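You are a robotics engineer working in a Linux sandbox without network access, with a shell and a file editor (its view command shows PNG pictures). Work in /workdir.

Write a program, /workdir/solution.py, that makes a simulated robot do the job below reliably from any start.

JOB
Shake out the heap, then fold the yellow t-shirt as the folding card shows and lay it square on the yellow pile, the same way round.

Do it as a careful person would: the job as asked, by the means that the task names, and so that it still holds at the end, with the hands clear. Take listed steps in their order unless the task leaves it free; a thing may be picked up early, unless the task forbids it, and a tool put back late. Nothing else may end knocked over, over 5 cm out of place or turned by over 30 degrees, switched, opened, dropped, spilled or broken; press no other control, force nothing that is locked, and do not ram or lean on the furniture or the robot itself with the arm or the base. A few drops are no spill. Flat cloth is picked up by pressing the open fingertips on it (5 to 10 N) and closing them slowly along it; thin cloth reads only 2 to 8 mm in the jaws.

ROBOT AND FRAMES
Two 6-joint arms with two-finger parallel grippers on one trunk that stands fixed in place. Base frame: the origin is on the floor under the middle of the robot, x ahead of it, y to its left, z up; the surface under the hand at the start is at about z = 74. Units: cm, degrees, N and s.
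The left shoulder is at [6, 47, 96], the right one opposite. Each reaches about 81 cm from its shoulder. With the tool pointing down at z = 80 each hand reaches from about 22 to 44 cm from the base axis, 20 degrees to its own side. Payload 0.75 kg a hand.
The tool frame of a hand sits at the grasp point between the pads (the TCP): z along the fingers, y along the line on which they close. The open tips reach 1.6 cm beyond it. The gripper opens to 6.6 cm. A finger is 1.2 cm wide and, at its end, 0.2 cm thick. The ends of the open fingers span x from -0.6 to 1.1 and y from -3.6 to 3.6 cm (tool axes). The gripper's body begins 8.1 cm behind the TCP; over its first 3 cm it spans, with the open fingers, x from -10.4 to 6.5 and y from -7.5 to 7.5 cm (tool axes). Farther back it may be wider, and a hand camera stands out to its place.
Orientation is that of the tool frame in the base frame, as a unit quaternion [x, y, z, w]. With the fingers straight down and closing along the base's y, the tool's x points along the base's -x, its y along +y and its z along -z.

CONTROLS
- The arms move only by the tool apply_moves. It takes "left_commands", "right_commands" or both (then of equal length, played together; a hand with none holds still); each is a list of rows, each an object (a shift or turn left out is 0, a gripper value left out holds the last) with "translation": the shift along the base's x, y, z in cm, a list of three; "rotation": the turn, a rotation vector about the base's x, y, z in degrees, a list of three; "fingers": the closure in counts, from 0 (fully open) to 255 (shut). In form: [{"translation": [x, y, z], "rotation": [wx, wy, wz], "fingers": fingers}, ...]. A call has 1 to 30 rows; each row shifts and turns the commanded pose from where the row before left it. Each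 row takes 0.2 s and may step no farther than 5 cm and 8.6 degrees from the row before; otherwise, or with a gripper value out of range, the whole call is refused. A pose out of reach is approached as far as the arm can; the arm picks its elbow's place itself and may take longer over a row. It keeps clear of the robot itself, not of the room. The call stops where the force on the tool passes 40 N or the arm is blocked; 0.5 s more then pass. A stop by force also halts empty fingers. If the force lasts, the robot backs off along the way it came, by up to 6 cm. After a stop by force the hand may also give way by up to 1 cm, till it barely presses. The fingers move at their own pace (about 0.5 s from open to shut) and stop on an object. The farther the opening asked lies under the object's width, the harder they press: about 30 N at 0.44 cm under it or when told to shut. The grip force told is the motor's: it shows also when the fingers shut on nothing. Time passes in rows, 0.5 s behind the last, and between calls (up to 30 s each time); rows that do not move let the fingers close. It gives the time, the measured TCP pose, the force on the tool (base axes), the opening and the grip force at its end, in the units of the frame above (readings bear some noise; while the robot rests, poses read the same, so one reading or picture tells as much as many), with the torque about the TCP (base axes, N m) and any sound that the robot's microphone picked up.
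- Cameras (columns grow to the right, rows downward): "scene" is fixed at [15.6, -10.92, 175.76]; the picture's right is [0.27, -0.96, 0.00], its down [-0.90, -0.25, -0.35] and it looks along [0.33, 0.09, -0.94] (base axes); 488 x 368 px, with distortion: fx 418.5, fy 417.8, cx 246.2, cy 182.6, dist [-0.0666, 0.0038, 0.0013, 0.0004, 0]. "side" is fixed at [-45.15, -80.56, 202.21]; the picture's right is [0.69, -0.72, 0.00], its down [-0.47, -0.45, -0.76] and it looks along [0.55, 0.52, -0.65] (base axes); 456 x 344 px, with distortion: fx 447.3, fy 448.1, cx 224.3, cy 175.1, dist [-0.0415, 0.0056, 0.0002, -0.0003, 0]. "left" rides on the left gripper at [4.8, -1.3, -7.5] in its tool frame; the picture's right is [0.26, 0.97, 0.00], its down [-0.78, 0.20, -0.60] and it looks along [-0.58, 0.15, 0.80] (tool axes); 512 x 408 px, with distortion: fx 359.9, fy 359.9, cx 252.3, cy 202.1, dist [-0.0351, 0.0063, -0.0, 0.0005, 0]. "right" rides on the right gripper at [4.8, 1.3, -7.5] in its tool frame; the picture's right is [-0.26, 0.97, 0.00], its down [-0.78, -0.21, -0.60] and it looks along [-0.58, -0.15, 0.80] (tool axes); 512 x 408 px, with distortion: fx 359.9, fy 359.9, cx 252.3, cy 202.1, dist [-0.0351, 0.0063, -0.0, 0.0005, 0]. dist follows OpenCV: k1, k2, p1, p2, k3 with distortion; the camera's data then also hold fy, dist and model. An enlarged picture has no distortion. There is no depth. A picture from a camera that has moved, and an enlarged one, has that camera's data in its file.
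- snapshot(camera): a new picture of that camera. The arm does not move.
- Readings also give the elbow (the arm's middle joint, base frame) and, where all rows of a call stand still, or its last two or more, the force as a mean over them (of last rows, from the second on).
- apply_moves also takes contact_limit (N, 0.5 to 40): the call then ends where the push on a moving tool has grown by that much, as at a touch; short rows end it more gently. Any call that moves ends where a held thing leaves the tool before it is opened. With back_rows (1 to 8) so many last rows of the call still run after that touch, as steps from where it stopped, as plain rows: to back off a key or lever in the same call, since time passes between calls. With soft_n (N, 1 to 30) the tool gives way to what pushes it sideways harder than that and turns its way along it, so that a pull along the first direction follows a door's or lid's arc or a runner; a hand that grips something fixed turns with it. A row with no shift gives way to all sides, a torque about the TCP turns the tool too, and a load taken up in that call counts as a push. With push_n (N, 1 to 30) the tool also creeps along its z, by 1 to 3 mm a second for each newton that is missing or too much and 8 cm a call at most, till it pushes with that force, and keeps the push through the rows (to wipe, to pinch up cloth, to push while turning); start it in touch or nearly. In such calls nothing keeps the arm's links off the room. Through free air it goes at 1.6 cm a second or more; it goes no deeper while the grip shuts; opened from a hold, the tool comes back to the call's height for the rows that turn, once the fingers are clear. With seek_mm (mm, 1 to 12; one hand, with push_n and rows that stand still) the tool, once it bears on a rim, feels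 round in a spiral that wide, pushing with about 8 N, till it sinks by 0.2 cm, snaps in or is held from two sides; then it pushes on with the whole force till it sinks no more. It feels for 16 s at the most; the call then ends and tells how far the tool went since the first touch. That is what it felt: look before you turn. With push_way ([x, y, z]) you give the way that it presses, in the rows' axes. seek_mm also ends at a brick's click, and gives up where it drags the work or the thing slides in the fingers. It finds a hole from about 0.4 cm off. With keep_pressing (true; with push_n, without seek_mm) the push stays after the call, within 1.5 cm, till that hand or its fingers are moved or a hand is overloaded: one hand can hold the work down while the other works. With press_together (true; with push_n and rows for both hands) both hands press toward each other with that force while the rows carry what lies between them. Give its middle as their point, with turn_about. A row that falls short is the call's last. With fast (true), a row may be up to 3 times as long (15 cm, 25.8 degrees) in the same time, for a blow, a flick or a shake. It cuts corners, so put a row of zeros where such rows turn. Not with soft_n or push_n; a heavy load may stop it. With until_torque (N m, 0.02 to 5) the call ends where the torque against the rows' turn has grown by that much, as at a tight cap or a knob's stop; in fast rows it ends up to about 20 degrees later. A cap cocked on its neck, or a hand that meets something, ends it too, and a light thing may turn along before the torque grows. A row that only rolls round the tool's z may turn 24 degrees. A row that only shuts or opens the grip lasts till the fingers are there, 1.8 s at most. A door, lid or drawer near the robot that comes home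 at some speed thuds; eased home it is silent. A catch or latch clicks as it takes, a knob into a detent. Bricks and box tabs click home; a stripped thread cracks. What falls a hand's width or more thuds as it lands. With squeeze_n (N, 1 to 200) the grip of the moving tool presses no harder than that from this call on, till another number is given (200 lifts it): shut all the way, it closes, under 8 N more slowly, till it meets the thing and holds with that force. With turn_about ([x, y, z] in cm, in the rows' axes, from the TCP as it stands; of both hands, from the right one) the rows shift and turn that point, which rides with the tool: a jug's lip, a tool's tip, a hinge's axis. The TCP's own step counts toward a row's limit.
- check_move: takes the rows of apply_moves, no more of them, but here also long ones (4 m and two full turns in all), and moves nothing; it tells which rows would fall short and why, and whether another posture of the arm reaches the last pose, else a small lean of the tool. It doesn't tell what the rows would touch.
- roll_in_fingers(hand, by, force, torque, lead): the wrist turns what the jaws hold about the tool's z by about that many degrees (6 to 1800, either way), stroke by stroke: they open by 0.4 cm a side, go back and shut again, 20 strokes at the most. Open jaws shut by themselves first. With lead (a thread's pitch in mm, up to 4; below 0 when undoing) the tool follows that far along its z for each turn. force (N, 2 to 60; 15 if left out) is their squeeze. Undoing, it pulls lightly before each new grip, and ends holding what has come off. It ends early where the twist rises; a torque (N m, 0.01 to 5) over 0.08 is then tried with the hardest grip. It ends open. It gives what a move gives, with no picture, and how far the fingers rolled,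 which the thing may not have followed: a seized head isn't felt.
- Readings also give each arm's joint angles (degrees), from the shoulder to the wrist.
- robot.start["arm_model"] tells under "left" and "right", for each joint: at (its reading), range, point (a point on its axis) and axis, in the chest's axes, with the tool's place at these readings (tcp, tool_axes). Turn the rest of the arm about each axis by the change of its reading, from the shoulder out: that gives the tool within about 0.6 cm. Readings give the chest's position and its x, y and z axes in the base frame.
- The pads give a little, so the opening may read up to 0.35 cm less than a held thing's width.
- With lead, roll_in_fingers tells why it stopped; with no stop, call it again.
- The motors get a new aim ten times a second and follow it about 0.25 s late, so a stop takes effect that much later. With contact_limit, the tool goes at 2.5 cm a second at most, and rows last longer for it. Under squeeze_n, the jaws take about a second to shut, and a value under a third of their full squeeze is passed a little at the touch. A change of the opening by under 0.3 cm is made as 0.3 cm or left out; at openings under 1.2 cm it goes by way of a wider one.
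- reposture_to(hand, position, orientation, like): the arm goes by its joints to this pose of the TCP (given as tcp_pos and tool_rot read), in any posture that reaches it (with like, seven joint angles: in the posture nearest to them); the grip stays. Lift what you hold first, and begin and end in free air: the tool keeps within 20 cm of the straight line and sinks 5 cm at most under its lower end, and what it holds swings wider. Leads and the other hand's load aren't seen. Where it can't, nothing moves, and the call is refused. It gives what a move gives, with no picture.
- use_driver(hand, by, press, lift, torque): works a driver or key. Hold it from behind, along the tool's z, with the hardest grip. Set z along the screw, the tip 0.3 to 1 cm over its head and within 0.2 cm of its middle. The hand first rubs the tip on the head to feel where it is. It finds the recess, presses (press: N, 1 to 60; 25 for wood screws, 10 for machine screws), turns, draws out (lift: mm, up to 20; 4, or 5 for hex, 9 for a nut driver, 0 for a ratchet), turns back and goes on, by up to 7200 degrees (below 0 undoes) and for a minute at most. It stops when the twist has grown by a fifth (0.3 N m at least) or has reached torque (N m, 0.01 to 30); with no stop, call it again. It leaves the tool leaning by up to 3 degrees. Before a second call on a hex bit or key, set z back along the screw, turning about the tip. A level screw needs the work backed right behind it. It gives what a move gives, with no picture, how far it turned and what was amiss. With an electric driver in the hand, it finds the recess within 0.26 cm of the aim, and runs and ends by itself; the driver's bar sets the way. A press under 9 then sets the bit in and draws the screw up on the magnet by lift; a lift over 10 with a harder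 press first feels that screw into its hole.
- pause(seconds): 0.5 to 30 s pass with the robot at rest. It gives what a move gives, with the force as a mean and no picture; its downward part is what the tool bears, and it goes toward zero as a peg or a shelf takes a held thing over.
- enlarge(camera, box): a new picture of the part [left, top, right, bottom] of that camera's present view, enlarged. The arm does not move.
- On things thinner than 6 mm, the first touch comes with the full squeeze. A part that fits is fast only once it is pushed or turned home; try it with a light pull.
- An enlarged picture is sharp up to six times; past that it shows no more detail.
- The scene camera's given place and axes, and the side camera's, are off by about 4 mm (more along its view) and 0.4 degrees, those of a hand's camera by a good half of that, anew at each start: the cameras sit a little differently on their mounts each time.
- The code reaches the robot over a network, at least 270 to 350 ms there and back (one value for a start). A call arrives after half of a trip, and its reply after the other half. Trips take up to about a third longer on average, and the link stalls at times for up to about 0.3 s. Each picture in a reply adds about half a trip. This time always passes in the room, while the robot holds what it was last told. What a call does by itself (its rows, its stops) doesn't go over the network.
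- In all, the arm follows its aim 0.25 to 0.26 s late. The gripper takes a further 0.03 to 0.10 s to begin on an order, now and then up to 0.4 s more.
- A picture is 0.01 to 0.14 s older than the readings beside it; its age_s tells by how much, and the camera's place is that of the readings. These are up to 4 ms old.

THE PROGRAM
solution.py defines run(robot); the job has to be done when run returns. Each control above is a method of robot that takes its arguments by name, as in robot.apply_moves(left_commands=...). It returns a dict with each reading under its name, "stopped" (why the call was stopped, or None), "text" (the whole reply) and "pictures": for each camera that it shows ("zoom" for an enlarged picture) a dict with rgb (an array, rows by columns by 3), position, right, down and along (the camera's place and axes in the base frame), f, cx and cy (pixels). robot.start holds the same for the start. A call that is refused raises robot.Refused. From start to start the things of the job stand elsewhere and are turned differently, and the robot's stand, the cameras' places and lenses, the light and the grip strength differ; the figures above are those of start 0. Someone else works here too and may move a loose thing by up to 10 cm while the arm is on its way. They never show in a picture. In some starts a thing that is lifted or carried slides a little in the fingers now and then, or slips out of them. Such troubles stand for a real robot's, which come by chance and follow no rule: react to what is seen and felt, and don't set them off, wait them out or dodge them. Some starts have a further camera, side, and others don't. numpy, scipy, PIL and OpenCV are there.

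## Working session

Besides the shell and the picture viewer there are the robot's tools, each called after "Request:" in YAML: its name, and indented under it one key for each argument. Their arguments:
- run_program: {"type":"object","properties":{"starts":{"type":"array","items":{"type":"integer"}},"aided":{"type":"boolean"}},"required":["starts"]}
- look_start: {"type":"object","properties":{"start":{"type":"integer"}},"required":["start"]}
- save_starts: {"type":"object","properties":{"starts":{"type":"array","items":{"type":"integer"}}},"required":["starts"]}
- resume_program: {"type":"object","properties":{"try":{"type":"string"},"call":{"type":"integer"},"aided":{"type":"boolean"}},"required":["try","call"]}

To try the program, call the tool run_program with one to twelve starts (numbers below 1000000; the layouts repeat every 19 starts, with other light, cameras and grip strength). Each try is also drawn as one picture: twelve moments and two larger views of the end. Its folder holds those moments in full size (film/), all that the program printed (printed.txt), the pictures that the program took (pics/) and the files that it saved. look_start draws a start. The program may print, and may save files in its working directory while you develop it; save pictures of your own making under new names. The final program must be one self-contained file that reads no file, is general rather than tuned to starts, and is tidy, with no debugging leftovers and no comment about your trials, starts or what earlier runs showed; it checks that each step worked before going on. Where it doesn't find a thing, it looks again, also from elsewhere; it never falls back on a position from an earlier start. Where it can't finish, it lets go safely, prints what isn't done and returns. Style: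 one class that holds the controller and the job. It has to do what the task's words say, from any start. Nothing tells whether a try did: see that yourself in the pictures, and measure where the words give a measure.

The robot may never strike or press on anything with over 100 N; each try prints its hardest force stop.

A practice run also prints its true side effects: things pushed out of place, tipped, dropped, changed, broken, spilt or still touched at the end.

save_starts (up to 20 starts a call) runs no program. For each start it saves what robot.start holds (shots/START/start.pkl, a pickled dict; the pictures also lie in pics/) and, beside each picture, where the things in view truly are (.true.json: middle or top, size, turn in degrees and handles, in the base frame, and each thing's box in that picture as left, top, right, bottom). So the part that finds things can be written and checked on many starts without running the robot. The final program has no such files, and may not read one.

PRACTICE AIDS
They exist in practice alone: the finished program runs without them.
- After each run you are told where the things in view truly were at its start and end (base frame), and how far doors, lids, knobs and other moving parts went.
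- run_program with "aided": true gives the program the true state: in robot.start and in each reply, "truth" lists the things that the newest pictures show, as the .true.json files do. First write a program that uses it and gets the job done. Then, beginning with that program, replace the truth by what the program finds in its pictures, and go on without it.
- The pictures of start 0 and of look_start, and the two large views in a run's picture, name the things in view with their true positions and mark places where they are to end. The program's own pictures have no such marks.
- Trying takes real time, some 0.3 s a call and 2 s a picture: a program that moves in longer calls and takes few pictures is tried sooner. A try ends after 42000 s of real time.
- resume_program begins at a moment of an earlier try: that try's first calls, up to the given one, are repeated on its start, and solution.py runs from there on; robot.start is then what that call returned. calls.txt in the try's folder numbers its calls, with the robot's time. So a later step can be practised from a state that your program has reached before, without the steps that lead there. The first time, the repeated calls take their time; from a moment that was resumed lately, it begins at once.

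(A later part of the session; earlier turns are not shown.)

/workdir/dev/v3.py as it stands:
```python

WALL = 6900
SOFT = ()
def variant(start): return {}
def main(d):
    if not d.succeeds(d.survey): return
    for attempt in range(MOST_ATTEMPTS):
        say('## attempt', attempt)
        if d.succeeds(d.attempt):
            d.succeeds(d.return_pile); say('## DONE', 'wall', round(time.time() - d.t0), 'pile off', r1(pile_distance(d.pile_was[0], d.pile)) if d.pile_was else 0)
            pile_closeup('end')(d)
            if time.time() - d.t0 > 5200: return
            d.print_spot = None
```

```bash
cd /workdir && ls && wc src/*.py dev/wrap.py dev/v3.py && cat src/a_base.py
```

```text
__pycache__
dev
pics
runs
shots
solution.py
src
start0
tmp
  533  3151 24196 src/a_base.py
  937  6204 52497 src/b_job.py
  143  1094 10294 dev/wrap.py
   13    51   496 dev/v3.py
 1626 10500 87483 total
"""Shake out a t-shirt, fold it as the card shows and lay it square on its pile.

Lengths are in cm and angles in degrees. A hand's pose is six numbers: the place
of its fingertips, the lean of its fingers (a vector in the table's plane) and
its twist (the bearing of the side that faces away from its camera).
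"""
from contextlib import suppress
from functools import partial
from itertools import islice, product
from types import SimpleNamespace

import cv2
import numpy as np
from scipy import ndimage
from scipy.spatial import cKDTree
from scipy.spatial.transform import Rotation
from scipy.stats import siegelslopes

HANDS = ('left', 'right')
MOST_ATTEMPTS, PATIENCE = 12, 1800
TABLE = 74.0
UP, RISE = np.eye(3)[2], np.eye(6)[2]
ROBOT_FRONT, FURTHEST, DECK_EDGE = 19.4, 70.0, (18.0, 82.0)
SHOULDER = {'left': np.array([6.0, 47.0, 96.0]), 'right': np.array([6.0, -47.0, 96.0])}
PARKED = {'left': (20, 62, 104), 'right': (20, -66, 104)}
UPPER_ARM, FOREARM, HAND, FINGERTIP = 30.6, 30.0, 21.6, 1.6
FULL_OPENING, PLAIN_SPEED = 6.6, 4.5
FINGERS_DOWN = Rotation.from_quat([0, 1, 0, 0])
LEANS = np.array(sorted(np.arange(-60, 130.5, 0.5), key=abs))

# Likely errors: five joints of each arm, then the scene camera's place and direction.
ERROR_SIZES = np.r_[np.radians([1.5, 1.0, 1.0, 3.5, 2.0] * 2), [0.4] * 3, np.radians([0.4] * 3)]

# The flat shirt, as (across, toward the collar) from the middle between its sleeve tips.
HALF_OUTLINE = np.array([(0, 10.6), (5.8, 12.5), (14.7, 8.8), (21, 5), (26, 0),
                         (21, -7.8), (17, -7), (17, -35), (0, -35)])
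OUTLINE = np.vstack([HALF_OUTLINE, HALF_OUTLINE[-2::-1] * (-1, 1)])
SLEEVE_TIP, HEM_CORNER, MID_SHOULDER = HALF_OUTLINE[4], HALF_OUTLINE[7], np.array([12, 9.9])

# A folded shirt, as (across, toward the collar) from its middle.
FOLDED_HALF = np.array([10.1, 12.2])
PRINT_SPOT = np.array([0.4, -3.1])
PILE_SKEW = -3.5
PILE_TOP = TABLE + 4.1

# Pictures are redrawn as top views on this grid.
PIXELS, FAR_LEFT, GRID_SHAPE = 5, np.array([90.0, 65.0]), (400, 680)


def expect(condition, complaint):
    if not condition:
        raise RuntimeError(complaint)


def norm(v):
    return np.linalg.norm(v, axis=-1)


def unit(v):
    return np.asarray(v, float) / np.maximum(norm(v), 1e-9)[..., None]


def heading(angle):
    return np.stack([np.cos(np.radians(angle)), np.sin(np.radians(angle))], -1)


def bearing(v):
    return np.degrees(np.arctan2(v[1], v[0]))


def wrap(angle, period=360):
    return (angle + period / 2) % period - period / 2


def at(point, z):
    return np.array([point[0], point[1], z], float)


def axes(angle):
    """Rows: a shirt's across and collar directions, when its collar points along angle."""
    return np.array([heading(angle + 90), heading(angle)])


def place(local, frame):
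    """From a shirt's own coordinates to the table's; frame is (x, y, collar bearing)."""
    return frame[:2] + np.asarray(local) @ axes(frame[2])


def local(points, frame):
    return (np.asarray(points)[..., :2] - frame[:2]) @ axes(frame[2]).T


# ---------------------------------------------------------------- arm geometry

def swing(lean):
    lean = np.asarray(lean, float)
    return Rotation.from_rotvec(np.stack([lean[..., 1], -lean[..., 0], 0 * lean[..., 0]], -1), degrees=True)


def lean_of(direction):
    return unit(direction[:2]) * np.degrees(np.arctan2(norm(direction[:2]), -direction[2]))


def orientation(pose):
    return swing(pose[3:5]) * Rotation.from_euler('z', pose[5], degrees=True) * FINGERS_DOWN


def outward(hand, point):
    return bearing(np.asarray(point)[:2] - SHOULDER[hand][:2])


def limbs(hand, tip, direction):
    """The wrist as seen from the shoulder, and the forearm's direction."""
    wrist = tip - HAND * direction - SHOULDER[hand]
    span = norm(wrist)
    bend = np.arccos(np.clip((FOREARM ** 2 + span ** 2 - UPPER_ARM ** 2) / (2 * FOREARM * span), -1, 1))
    pitch = (np.arctan2(wrist[..., 2], norm(wrist[..., :2])) - bend)[..., None]
    return wrist, np.concatenate([unit(wrist[..., :2]) * np.cos(pitch), np.sin(pitch)], -1)


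def arm_can(hand, tip, leans, stretch=57.5):
    """For each lean: the arm reaches tip, and its wrist stays bent downward."""
    direction = swing(leans).apply(-UP)
    wrist, forearm = limbs(hand, tip, direction)
    straight = (direction * forearm).sum(-1)
    downward = (np.cross(forearm, direction) * np.cross(UP, wrist)).sum(-1) > 0
    return ((norm(wrist) <= stretch) & (norm(wrist[..., :2]) > 14) & downward
            & (straight < np.cos(np.radians(15))) & (straight > -0.4))


def wrist_turn(hand, pose):
    """The angle of an arm's last joint."""
    rotation, roughly = orientation(pose), pose[5] - outward(hand, pose)
    direction = rotation.apply(UP)
    x, y, _ = rotation.inv().apply(np.cross(limbs(hand, pose[:3], direction)[1], direction))
    return roughly + wrap(bearing((y, -x)) - roughly)


def within_reach(hand, pose):
    """The nearest pose that the arm can take: leaning first, and only then falling short."""
    pose = np.array(pose, float)
    for _ in range(200):
        away = pose[:3] - SHOULDER[hand]
        leans = pose[3:5] + LEANS[:, None] * unit(away[:2])
        for stretch in (57.5, 58.2, 58.8):
            possible = arm_can(hand, pose[:3], leans, stretch)
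            if possible.any():
                pose[3:5] = leans[possible.argmax()]
                turn = wrist_turn(hand, pose)
                pose[5] += np.clip(turn, -168, 168) - turn
                return pose
        pose[:2] -= 0.25 * unit(away[:2]) * np.sign(norm(away) - 45)
    return pose


def bulk(hand, pose):
    """Balls that enclose a gripper and its forearm: their middles and radii."""
    rotation = orientation(pose)
    wrist, forearm = limbs(hand, pose[:3], rotation.apply(UP))
    gripper = pose[:3] + rotation.apply([(0, 0, -11), (0, 0, -16), (-8, 0, -11.5)])
    middles = np.vstack([gripper, SHOULDER[hand] + wrist - np.array([[0], [8], [16]]) * forearm])
    return middles, np.array([6.3, 6.3, 3.2, 5, 4.5, 4.5])


def off_deck(pose):
    """How far a gripper stays from the deck that carries the arms."""
    parts = pose[:3] + orientation(pose).apply([(-8, 0, -11.5), (5, 0, -9.5), (0, 5, -11.2), (0, -5, -11.2), (0, 0, -18)])
    return (norm(np.maximum(parts[:, ::2] - DECK_EDGE, 0)) - (3.2, 2, 3.2, 3.2, 5)).min()


def clearance(one, other):
    return (norm(one[0][:, None] - other[0]) - one[1][:, None] - other[1]).min()


def kept_apart(poses):
    """Poses for both hands, with the grippers leaning away from each other as far as is needed."""
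    poses = {hand: within_reach(hand, pose) for hand, pose in poses.items()}
    for _ in range(20):
        left, right = (bulk(hand, poses[hand]) for hand in HANDS)
        if clearance(left, right) > 1.2:
            break
        apart = unit((left[0][0] - right[0][0])[:2]) + (0, 1)
        for hand, sign in zip(HANDS, (-1, 1)):
            leaned = within_reach(hand, poses[hand] + np.r_[0, 0, 0, 2 * sign * apart, 0])
            if off_deck(leaned) > 1:
                poses[hand] = leaned
    return poses


def resampled(route, where, marks=None):
    marks = np.linspace(0, 1, len(route)) if marks is None else marks
    return np.stack([np.interp(where, marks, column) for column in np.transpose(route)], -1)


def arc(start, end, height):
    """Poses from start to end along half an ellipse."""
    angle = np.linspace(0, np.pi, 13)[1:, None]
    return start + (end - start) * (1 - np.cos(angle)) / 2 + np.sin(angle) * height * RISE


def trailing(length, height, friction=0.7):
    """How far behind a hand the end of a cloth lies, when the hand draws it over the table at that height."""
    middle = length + friction * height
    lying = middle - np.sqrt(middle ** 2 - length ** 2 + height ** 2)
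    tension = friction * lying + 1e-6
    return lying + tension * np.arcsinh((length - lying) / tension)


def error_terms(hand, tip, direction, camera):
    """How errors of the arms' joints and of the camera's mount shift a hand in the picture, and turn it."""
    wrist, forearm = limbs(hand, tip, direction)
    level = unit(np.cross(UP, wrist))
    joint_axes = np.array([UP, level, level, forearm, unit(np.cross(forearm, direction))])
    pivots = SHOULDER[hand] + np.array([0 * UP, 0 * UP, wrist - FOREARM * forearm, wrist, wrist])
    own = slice(5 * HANDS.index(hand), 5 * HANDS.index(hand) + 5)
    shift, turn = np.zeros((2, 3, len(ERROR_SIZES)))
    shift[:, own], turn[:, own] = np.cross(joint_axes, tip - pivots).T, joint_axes.T
    ray = tip - camera
    shift[:, 10:] = np.hstack([np.eye(3), np.cross(np.eye(3), ray).T])
    return shift[:2] - np.outer(ray[:2] / ray[2], shift[2]), turn


def fit_errors(terms, measured):
    """The most plausible errors that explain the measurements; stray ones count for little."""
    terms, measured = np.array(terms) * ERROR_SIZES / 0.12, np.array(measured) / 0.12
    weight = np.ones(len(measured))
    for _ in range(10):
        errors = np.linalg.solve(terms.T * weight @ terms + np.eye(len(ERROR_SIZES)), terms.T * weight @ measured)
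        weight = 1 / (1 + ((terms @ errors - measured) / 2) ** 2)
    return errors * ERROR_SIZES


# ---------------------------------------------------------------- pictures

def to_cell(points):
    return ((FAR_LEFT - np.asarray(points)[..., :2]) * PIXELS)[..., ::-1]


def from_cell(cells):
    return FAR_LEFT - np.asarray(cells)[..., ::-1] / PIXELS


GRID = from_cell(np.stack(np.meshgrid(np.arange(GRID_SHAPE[1]), np.arange(GRID_SHAPE[0])), -1))


def sample(image, points):
    cells = np.moveaxis(to_cell(points)[..., ::-1], -1, 0)
    return ndimage.map_coordinates(image.astype(np.float32), cells.reshape(2, -1), order=1).reshape(cells.shape[1:])


def disc(radius):
    size = 2 * round(radius * PIXELS) + 1
    return cv2.getStructuringElement(cv2.MORPH_ELLIPSE, (size, size))


def grow(mask, radius):
    return cv2.dilate(mask.astype(np.uint8), disc(radius)) > 0


def shrink(mask, radius):
    return cv2.erode(mask.astype(np.uint8), disc(radius)) > 0


def depth_in(mask):
    """Distance from the mask's border: positive inside it, negative outside."""
    inside, outside = (cv2.distanceTransform(m.astype(np.uint8), cv2.DIST_L2, 5) for m in (mask, ~mask))
    return (inside - outside - np.where(mask, 0.5, -0.5)) / PIXELS


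def largest(mask):
    labels, count = ndimage.label(mask)
    return labels == 1 + np.bincount(labels.ravel())[1:].argmax() if count else mask


def border(mask):
    return mask & ~ndimage.binary_erosion(mask)


def normals(mask, points):
    """The ways out of a mask at points on its border."""
    down, right = np.gradient(ndimage.gaussian_filter(depth_in(mask), 0.8 * PIXELS))
    return unit(np.stack([sample(down, points), sample(right, points)], -1))


def cloth_in(view):
    cloth = ndimage.binary_fill_holes(shrink(grow(view.yellow, 0.4), 0.4) | grow(view.purple, 0.6) & grow(view.yellow, 6))
    return cloth & (GRID[..., 0] > ROBOT_FRONT) & (GRID[..., 0] < FURTHEST)


def project(picture, points):
    offset = np.asarray(points, float) - picture['position']
    x, y = (offset @ picture[axis] / (offset @ picture['along']) for axis in ('right', 'down'))
    if picture.get('dist') is not None:
        k1, k2, p1, p2, k3 = picture['dist']
        r2 = x * x + y * y
        gain = 1 + k1 * r2 + k2 * r2 ** 2 + k3 * r2 ** 3
        x, y = (x * gain + 2 * p1 * x * y + p2 * (r2 + 2 * x * x),
                y * gain + p1 * (r2 + 2 * y * y) + 2 * p2 * x * y)
    return np.stack([picture['f'] * x + picture['cx'], picture.get('fy', picture['f']) * y + picture['cy']], -1)


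def wood_tint(green, tint, seen):
    """The table's tint at each brightness: it fades where sunlight nearly blinds the camera."""
    even = ndimage.maximum_filter(green, 7) - ndimage.minimum_filter(green, 7) < 0.13 * green
    plain = seen & even & (green > 60)
    counts = np.histogram2d(green[plain], tint[plain], [np.arange(0, 261, 4), np.arange(0.1, 0.581, 0.01)])[0]
    counts = ndimage.gaussian_filter(counts, (0.7, 1.2))
    commonest = 11 + counts[:, 11:].sum(0).argmax()
    first = counts[:, commonest].argmax()
    ridge = np.zeros(len(counts))
    for levels in (range(first, len(counts)), range(first, -1, -1)):
        index = commonest
        for level in levels:
            lowest = max(index - 4, 0)
            near = counts[level, lowest:index + 4]
            if near.max() > 4:
                index = lowest + near.argmax()
            ridge[level] = 0.105 + 0.01 * index
    return np.interp(green, np.arange(2, 260, 4), ndimage.gaussian_filter1d(ridge, 1))


def glaring_cloth(glare, cloth, blue):
    """The glare that lies on cloth: an edge parts it from the table, and it is not just as bright as that."""
    near = glare & (depth_in(cloth) > -9) & (GRID[..., 0] < FURTHEST - 10)
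    calm = shrink(ndimage.gaussian_gradient_magnitude(np.log(blue), 2) < 0.015, 0.2) & ~cloth
    table = ndimage.binary_propagation(calm & ~grow(near | cloth, 1.2), mask=calm)
    brightest = ndimage.maximum_filter(ndimage.gaussian_filter(blue, 2) * table, 6 * PIXELS)
    alike = (blue > 0.86 * brightest) & (blue < 1.05 * brightest) & ~cloth
    near &= ~grow(ndimage.binary_propagation(table, mask=table | alike), 0.4)
    patches = grow(shrink(grow(cloth | near, 1.0), 1.8), 1.0) & grow(shrink(near, 0.2), 1.6)
    return ndimage.binary_propagation(cloth, mask=cloth | patches)


def top_view(picture, z=TABLE + 0.4):
    """The picture as seen from straight above at height z, sorted by colour."""
    points = np.dstack([GRID, np.full(GRID_SHAPE, z)])
    pixels = project(picture, points).astype(np.float32)
    ahead = unit(points - picture['position']) @ picture['along'] > 0.6
    seen = ahead & ((pixels > 1) & (pixels < np.array(picture['rgb'].shape[1::-1]) - 2)).all(-1)
    rgb = cv2.remap(picture['rgb'], pixels[..., 0], pixels[..., 1], cv2.INTER_LINEAR, borderMode=cv2.BORDER_REPLICATE)
    red, green, blue = np.moveaxis(cv2.GaussianBlur(rgb.astype(np.float32), (0, 0), 0.9) + 2, -1, 0)
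    tint = np.log(green / blue)
    excess = tint - wood_tint(green, tint, seen)
    white = max(np.percentile(green[seen], 99.9), 215)
    warm = seen & (red > 0.96 * np.minimum(green, np.percentile(red[seen], 99.5)))
    tinted = warm & (green > 30) & (excess > np.clip(0.0033 * (white - green), 0.035, 0.19))
    wood = warm & (green > 45) & (excess > -0.13) & (tint > 0.14)
    plain = green[shrink(wood & ~tinted, 1.5) & (abs(excess) < 0.06)]
    glare = warm & (green > min(np.percentile(np.r_[plain, 255], 99.7) + 2, max(white - 14, 224)))
    yellow = tinted & (excess > 0.07)
    yellow |= glaring_cloth(glare | tinted & (green > white - 22), shrink(yellow, 0.3), blue)
    wood &= ~yellow
    purple = seen & (tint < -0.12) & (red > 1.1 * green)
    return SimpleNamespace(rgb=rgb, green=green, seen=seen, yellow=yellow, wood=wood, purple=purple)


def merged(first, *others):
    """One top view: where the first does not reach, the table and the cloth that the others show fill in."""
    shown = [shrink(first.seen, 0.4)] + [shrink(view.seen, 0.4) & (view.wood | view.yellow | view.purple) for view in others]
    cells = np.argmax(shown, 0), *np.indices(GRID_SHAPE)
    return SimpleNamespace(**{name: np.array([vars(view)[name] for view in (first, *others)])[cells] for name in vars(first)})


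def find_fingertips(picture, tip, rotation):
    """Where an enlarged picture shows the end of the shut fingers, at the height of tip."""
    red, _, blue = np.moveaxis(cv2.GaussianBlur(picture['rgb'].astype(np.float32), (0, 0), 1.5) + 2, -1, 0)
    warmth, background = np.log(red / blue), np.percentile(red, 70)
    darkest = red <= np.percentile(red, 5)
    grey = (abs(warmth - np.median(warmth[darkest]) - 0.05) < 0.3) & (red < 0.72 * background)
    pixels = np.argwhere(largest(ndimage.binary_opening(grey, iterations=2)))[:, ::-1]
    if len(pixels) < 200:
        return None
    origin, behind, beside = project(picture, [tip, tip - rotation.apply(UP), tip + rotation.apply([1, 0, 0])])
    basis = np.array([origin - behind, beside - origin])
    along, across = np.linalg.solve(basis.T, (pixels - origin).T)
    end = np.sort(along)[-10]
    across = across[abs(along - end + 0.5) < 0.08]
    if len(across) < 5 or not 1.05 < np.ptp(across) < 2.0:
        return None
    u, v = origin + np.array([end, (across.min() + across.max()) / 2 + 0.1]) @ basis
    ray = (np.array(picture['along']) + np.array(picture['right']) * (u - picture['cx']) / picture['f']
           + np.array(picture['down']) * (v - picture['cy']) / picture['f'])
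    found = picture['position'] + ray * (tip[2] - picture['position'][2]) / ray[2]
    return found[:2] if norm(found - tip) < 4.5 else None


def find_front_edge(view):
    """The table's front edge, as its distance from the robot and the bearing of its normal.

    It is the clearest sharp and straight change of colour between the robot and the cloth;
    where there is none, the table comes right up to the robot.
    """
    red, green, blue = np.moveaxis(np.log(view.rgb + 4.0), -1, 0)
    cloth = largest(shrink(view.yellow, 1))
    angles, distances, along = np.arange(-54.0, 55.0), np.arange(16, 48, 0.25), np.arange(-50.0, 50.0)
    lines = np.array([distances[:, None, None] * heading(a) + along[:, None] * heading(a + 90) for a in angles])
    wood = sample(view.wood & shrink(view.seen, 1.5) & ~grow(view.yellow, 2), lines)[:, 8:] > 0.5
    change = 0
    for shade, step in ((green, 0.3), (red - green, 0.05), (green - blue, 0.2)):
        values = sample(shade, lines)
        slope = (np.clip((values[:, 6:-2] - values[:, 2:-6]) / step, -1, 1) * wood).sum(-1)
        further_in = np.roll(slope, -6, 1)
        change += (slope - further_in) ** 2 * (abs(slope) > abs(further_in))
    distances = distances[4:-4]
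    possible = (distances > ROBOT_FRONT) & (distances < (GRID[cloth] @ heading(angles).T).min(0, initial=40)[:, None])
    score = change * distances * possible * (change == ndimage.maximum_filter(change, (5, 9)))
    row, column = np.unravel_index(score.argmax(), score.shape)
    return (distances[column], angles[row]) if change[row, column] > 37 ** 2 else (ROBOT_FRONT, 0)


def find_folded(view, print_spot, near=None):
    """The frame of the folded shirt whose print shows in a view at its height, or None."""
    cloth = ndimage.binary_fill_holes(view.yellow | view.purple)
    evidence = ndimage.gaussian_filter(cloth.astype(np.float32) - (~cloth & view.wood), 1.5)
    steps = np.linspace(-1, 1, 13)[:, None]
    sides = [(steps * (0.5 * sign, 8) + (9.7 * sign + 0.2, 0), (sign, 0)) for sign in (1, -1)]
    sides += [(steps * (7.5, 0) + (0, 11.6 * sign - 0.3), (0, sign)) for sign in (1, -1)]
    rim, away = np.vstack([p for p, _ in sides]), np.repeat([d for _, d in sides], len(steps), 0)
    skew = np.array([0, 0, PILE_SKEW])
    offsets = np.linspace(0.3, 2.1, 7)[:, None, None] * away
    angles = np.arange(-180, 180, 0.5) if near is None else near[2] + np.arange(-50, 50, 0.5)
    labels, count = ndimage.label(view.purple & cloth)
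    best, best_score = None, 0.45
    for label in range(1, count + 1):
        spot = GRID[labels == label]
        if not 18 < len(spot) / PIXELS ** 2 < 42 or (near is not None and norm(spot.mean(0) - near[:2]) > 20):
            continue
        frames = np.array([np.r_[spot.mean(0) - print_spot @ axes(angle), angle] for angle in angles])
        contrast = sample(evidence, np.array([place([rim - offsets, rim + offsets], frame + skew) for frame in frames]))
        score = ndimage.gaussian_filter1d((contrast[:, 0] - contrast[:, 1]).mean((1, 2)) / 2, 3)
        if score.max() > best_score:
            best, best_score = frames[score.argmax()], score.max()
    return best


def register(points, outline, frame, hold_turn=0.0):
    """Fit a frame so that the points lie on the outline. Returns it and the points' distances."""
    tree, frame = cKDTree(outline), np.array(frame, float)
    for scale in np.geomspace(4, 0.7, 60):
        own = local(points, frame)
        distance, nearest = tree.query(own)
        weight = 1 / (1 + (distance / scale) ** 2)
        weight /= weight.sum()
        here, there = own - weight @ own, outline[nearest] - weight @ outline[nearest]
        turn = np.arctan2(weight @ (here[:, 0] * there[:, 1] - here[:, 1] * there[:, 0]),
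                          weight @ (here * there).sum(-1) + hold_turn)
        middle = place(weight @ own, frame)
        frame[2] += np.degrees(turn)
        frame[:2] = middle - (weight @ outline[nearest]) @ axes(frame[2])
    return frame, distance


def traced(corners, step=0.2):
    """Points all along the line through some corners."""
    return np.vstack([np.linspace(a, b, int(norm(b - a) / step) + 1, endpoint=False) for a, b in zip(corners, corners[1:])])


def furthest(points, direction):
    """The corner of a set of points that lies furthest in a direction."""
    reach = points @ unit(direction)
    return points[reach > reach.max() - 0.25].mean(0)


def find_sleeve(shirt, where=True):
    """A sleeve that lies flat, with its tip in a region: that tip, its side of the shirt and the collar's bearing; or None."""
    depth, tips, angles = depth_in(shirt), GRID[border(shirt) & where][::3], np.arange(0, 360, 4.0)
    shape = traced(np.vstack([HALF_OUTLINE[1:7], (17, -13)]), 1.0)[3:] - SLEEVE_TIP
    best, least = None, 0.49
    for side in (1, -1):
        turns = np.array([axes(angle) * [[side], [1]] for angle in angles])
        misfit = np.minimum(abs(sample(depth, tips[:, None, None] + shape @ turns)), 2.5).mean(-1)
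        misfit += sample(depth, tips[:, None] + (-8, 1) @ turns) < 2
        if misfit.min() < least:
            tip, turn = np.unravel_index(misfit.argmin(), misfit.shape)
            corner = furthest(GRID[shirt & (norm(GRID - tips[tip]) < 4)], turns[turn, 0])
            best, least = SimpleNamespace(tip=corner, side=side, collar=angles[turn]), misfit.min()
    return best


def loose_corner(shirt):
    """A sleeve's tip, or the far corner of the part that sticks out furthest, or else the cloth's right end."""
    sleeve = find_sleeve(shirt)
    if sleeve:
        return sleeve.tip
    radius = min(5.0, 0.8 * depth_in(shirt).max())
    body = largest(grow(shrink(shirt, radius), radius))
    length = -depth_in(body) * shirt
    if length.max() < 3.2:
        return furthest(GRID[shirt], (0, -1))
    end = GRID.reshape(-1, 2)[length.argmax()]
    part = shirt & (length > 0.4 * length.max()) & (norm(GRID - end) < 9)
    return furthest(GRID[part], unit(end - GRID[body].mean(0)) + (0.9, 0))


def trailing_corner(shirt):
    """The corner that hung lowest, when the shirt has been trailed to the right."""
    return furthest(GRID[shirt], (-0.2, 1))


def free_corner(where, beyond, shirt):
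    """The corner that lies free in a region, further ahead than beyond, when the shirt is draped from two others."""
    sleeve = find_sleeve(shirt, where)
    if sleeve:
        return sleeve.tip
    bluntness = cv2.filter2D(shirt.astype(np.float32), -1, disc(4) / disc(4).sum())
    bluntness[~border(shirt)] = 1
    sharpest = where & (bluntness < 0.38) & (bluntness == ndimage.minimum_filter(bluntness, 5 * PIXELS))
    return min(GRID[sharpest & (GRID[..., 0] > beyond)], key=lambda corner: corner[1],
               default=furthest(GRID[shirt & where], (1, 0.1)))


def far_left_corner(shirt):
    return furthest(GRID[shirt], (1, 1))


def hem_lies_free(beyond, shirt):
    """Whether the shirt is draped from both its sleeves, so that all of its hem lies further ahead than beyond."""
    x, y = GRID[shirt].T
    return x.max() > beyond and np.ptp(y[abs(x - x.max() + 6) < 0.3]) > 30 and not find_sleeve(shirt)


def half_spans(frame):
    """How far a folded shirt reaches from its middle along the table's x and y."""
    return FOLDED_HALF @ abs(axes(frame[2]))


def after_push(frame, way, length, turn):
    """Where a folded shirt gets to if it is pushed along the bearing way while it turns steadily."""
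    return frame + np.r_[length * heading(way + turn / 2), turn]


def pile_distance(one, other):
    return norm(one[:2] - other[:2]) + 0.12 * abs(wrap(one[2] - other[2]))
```

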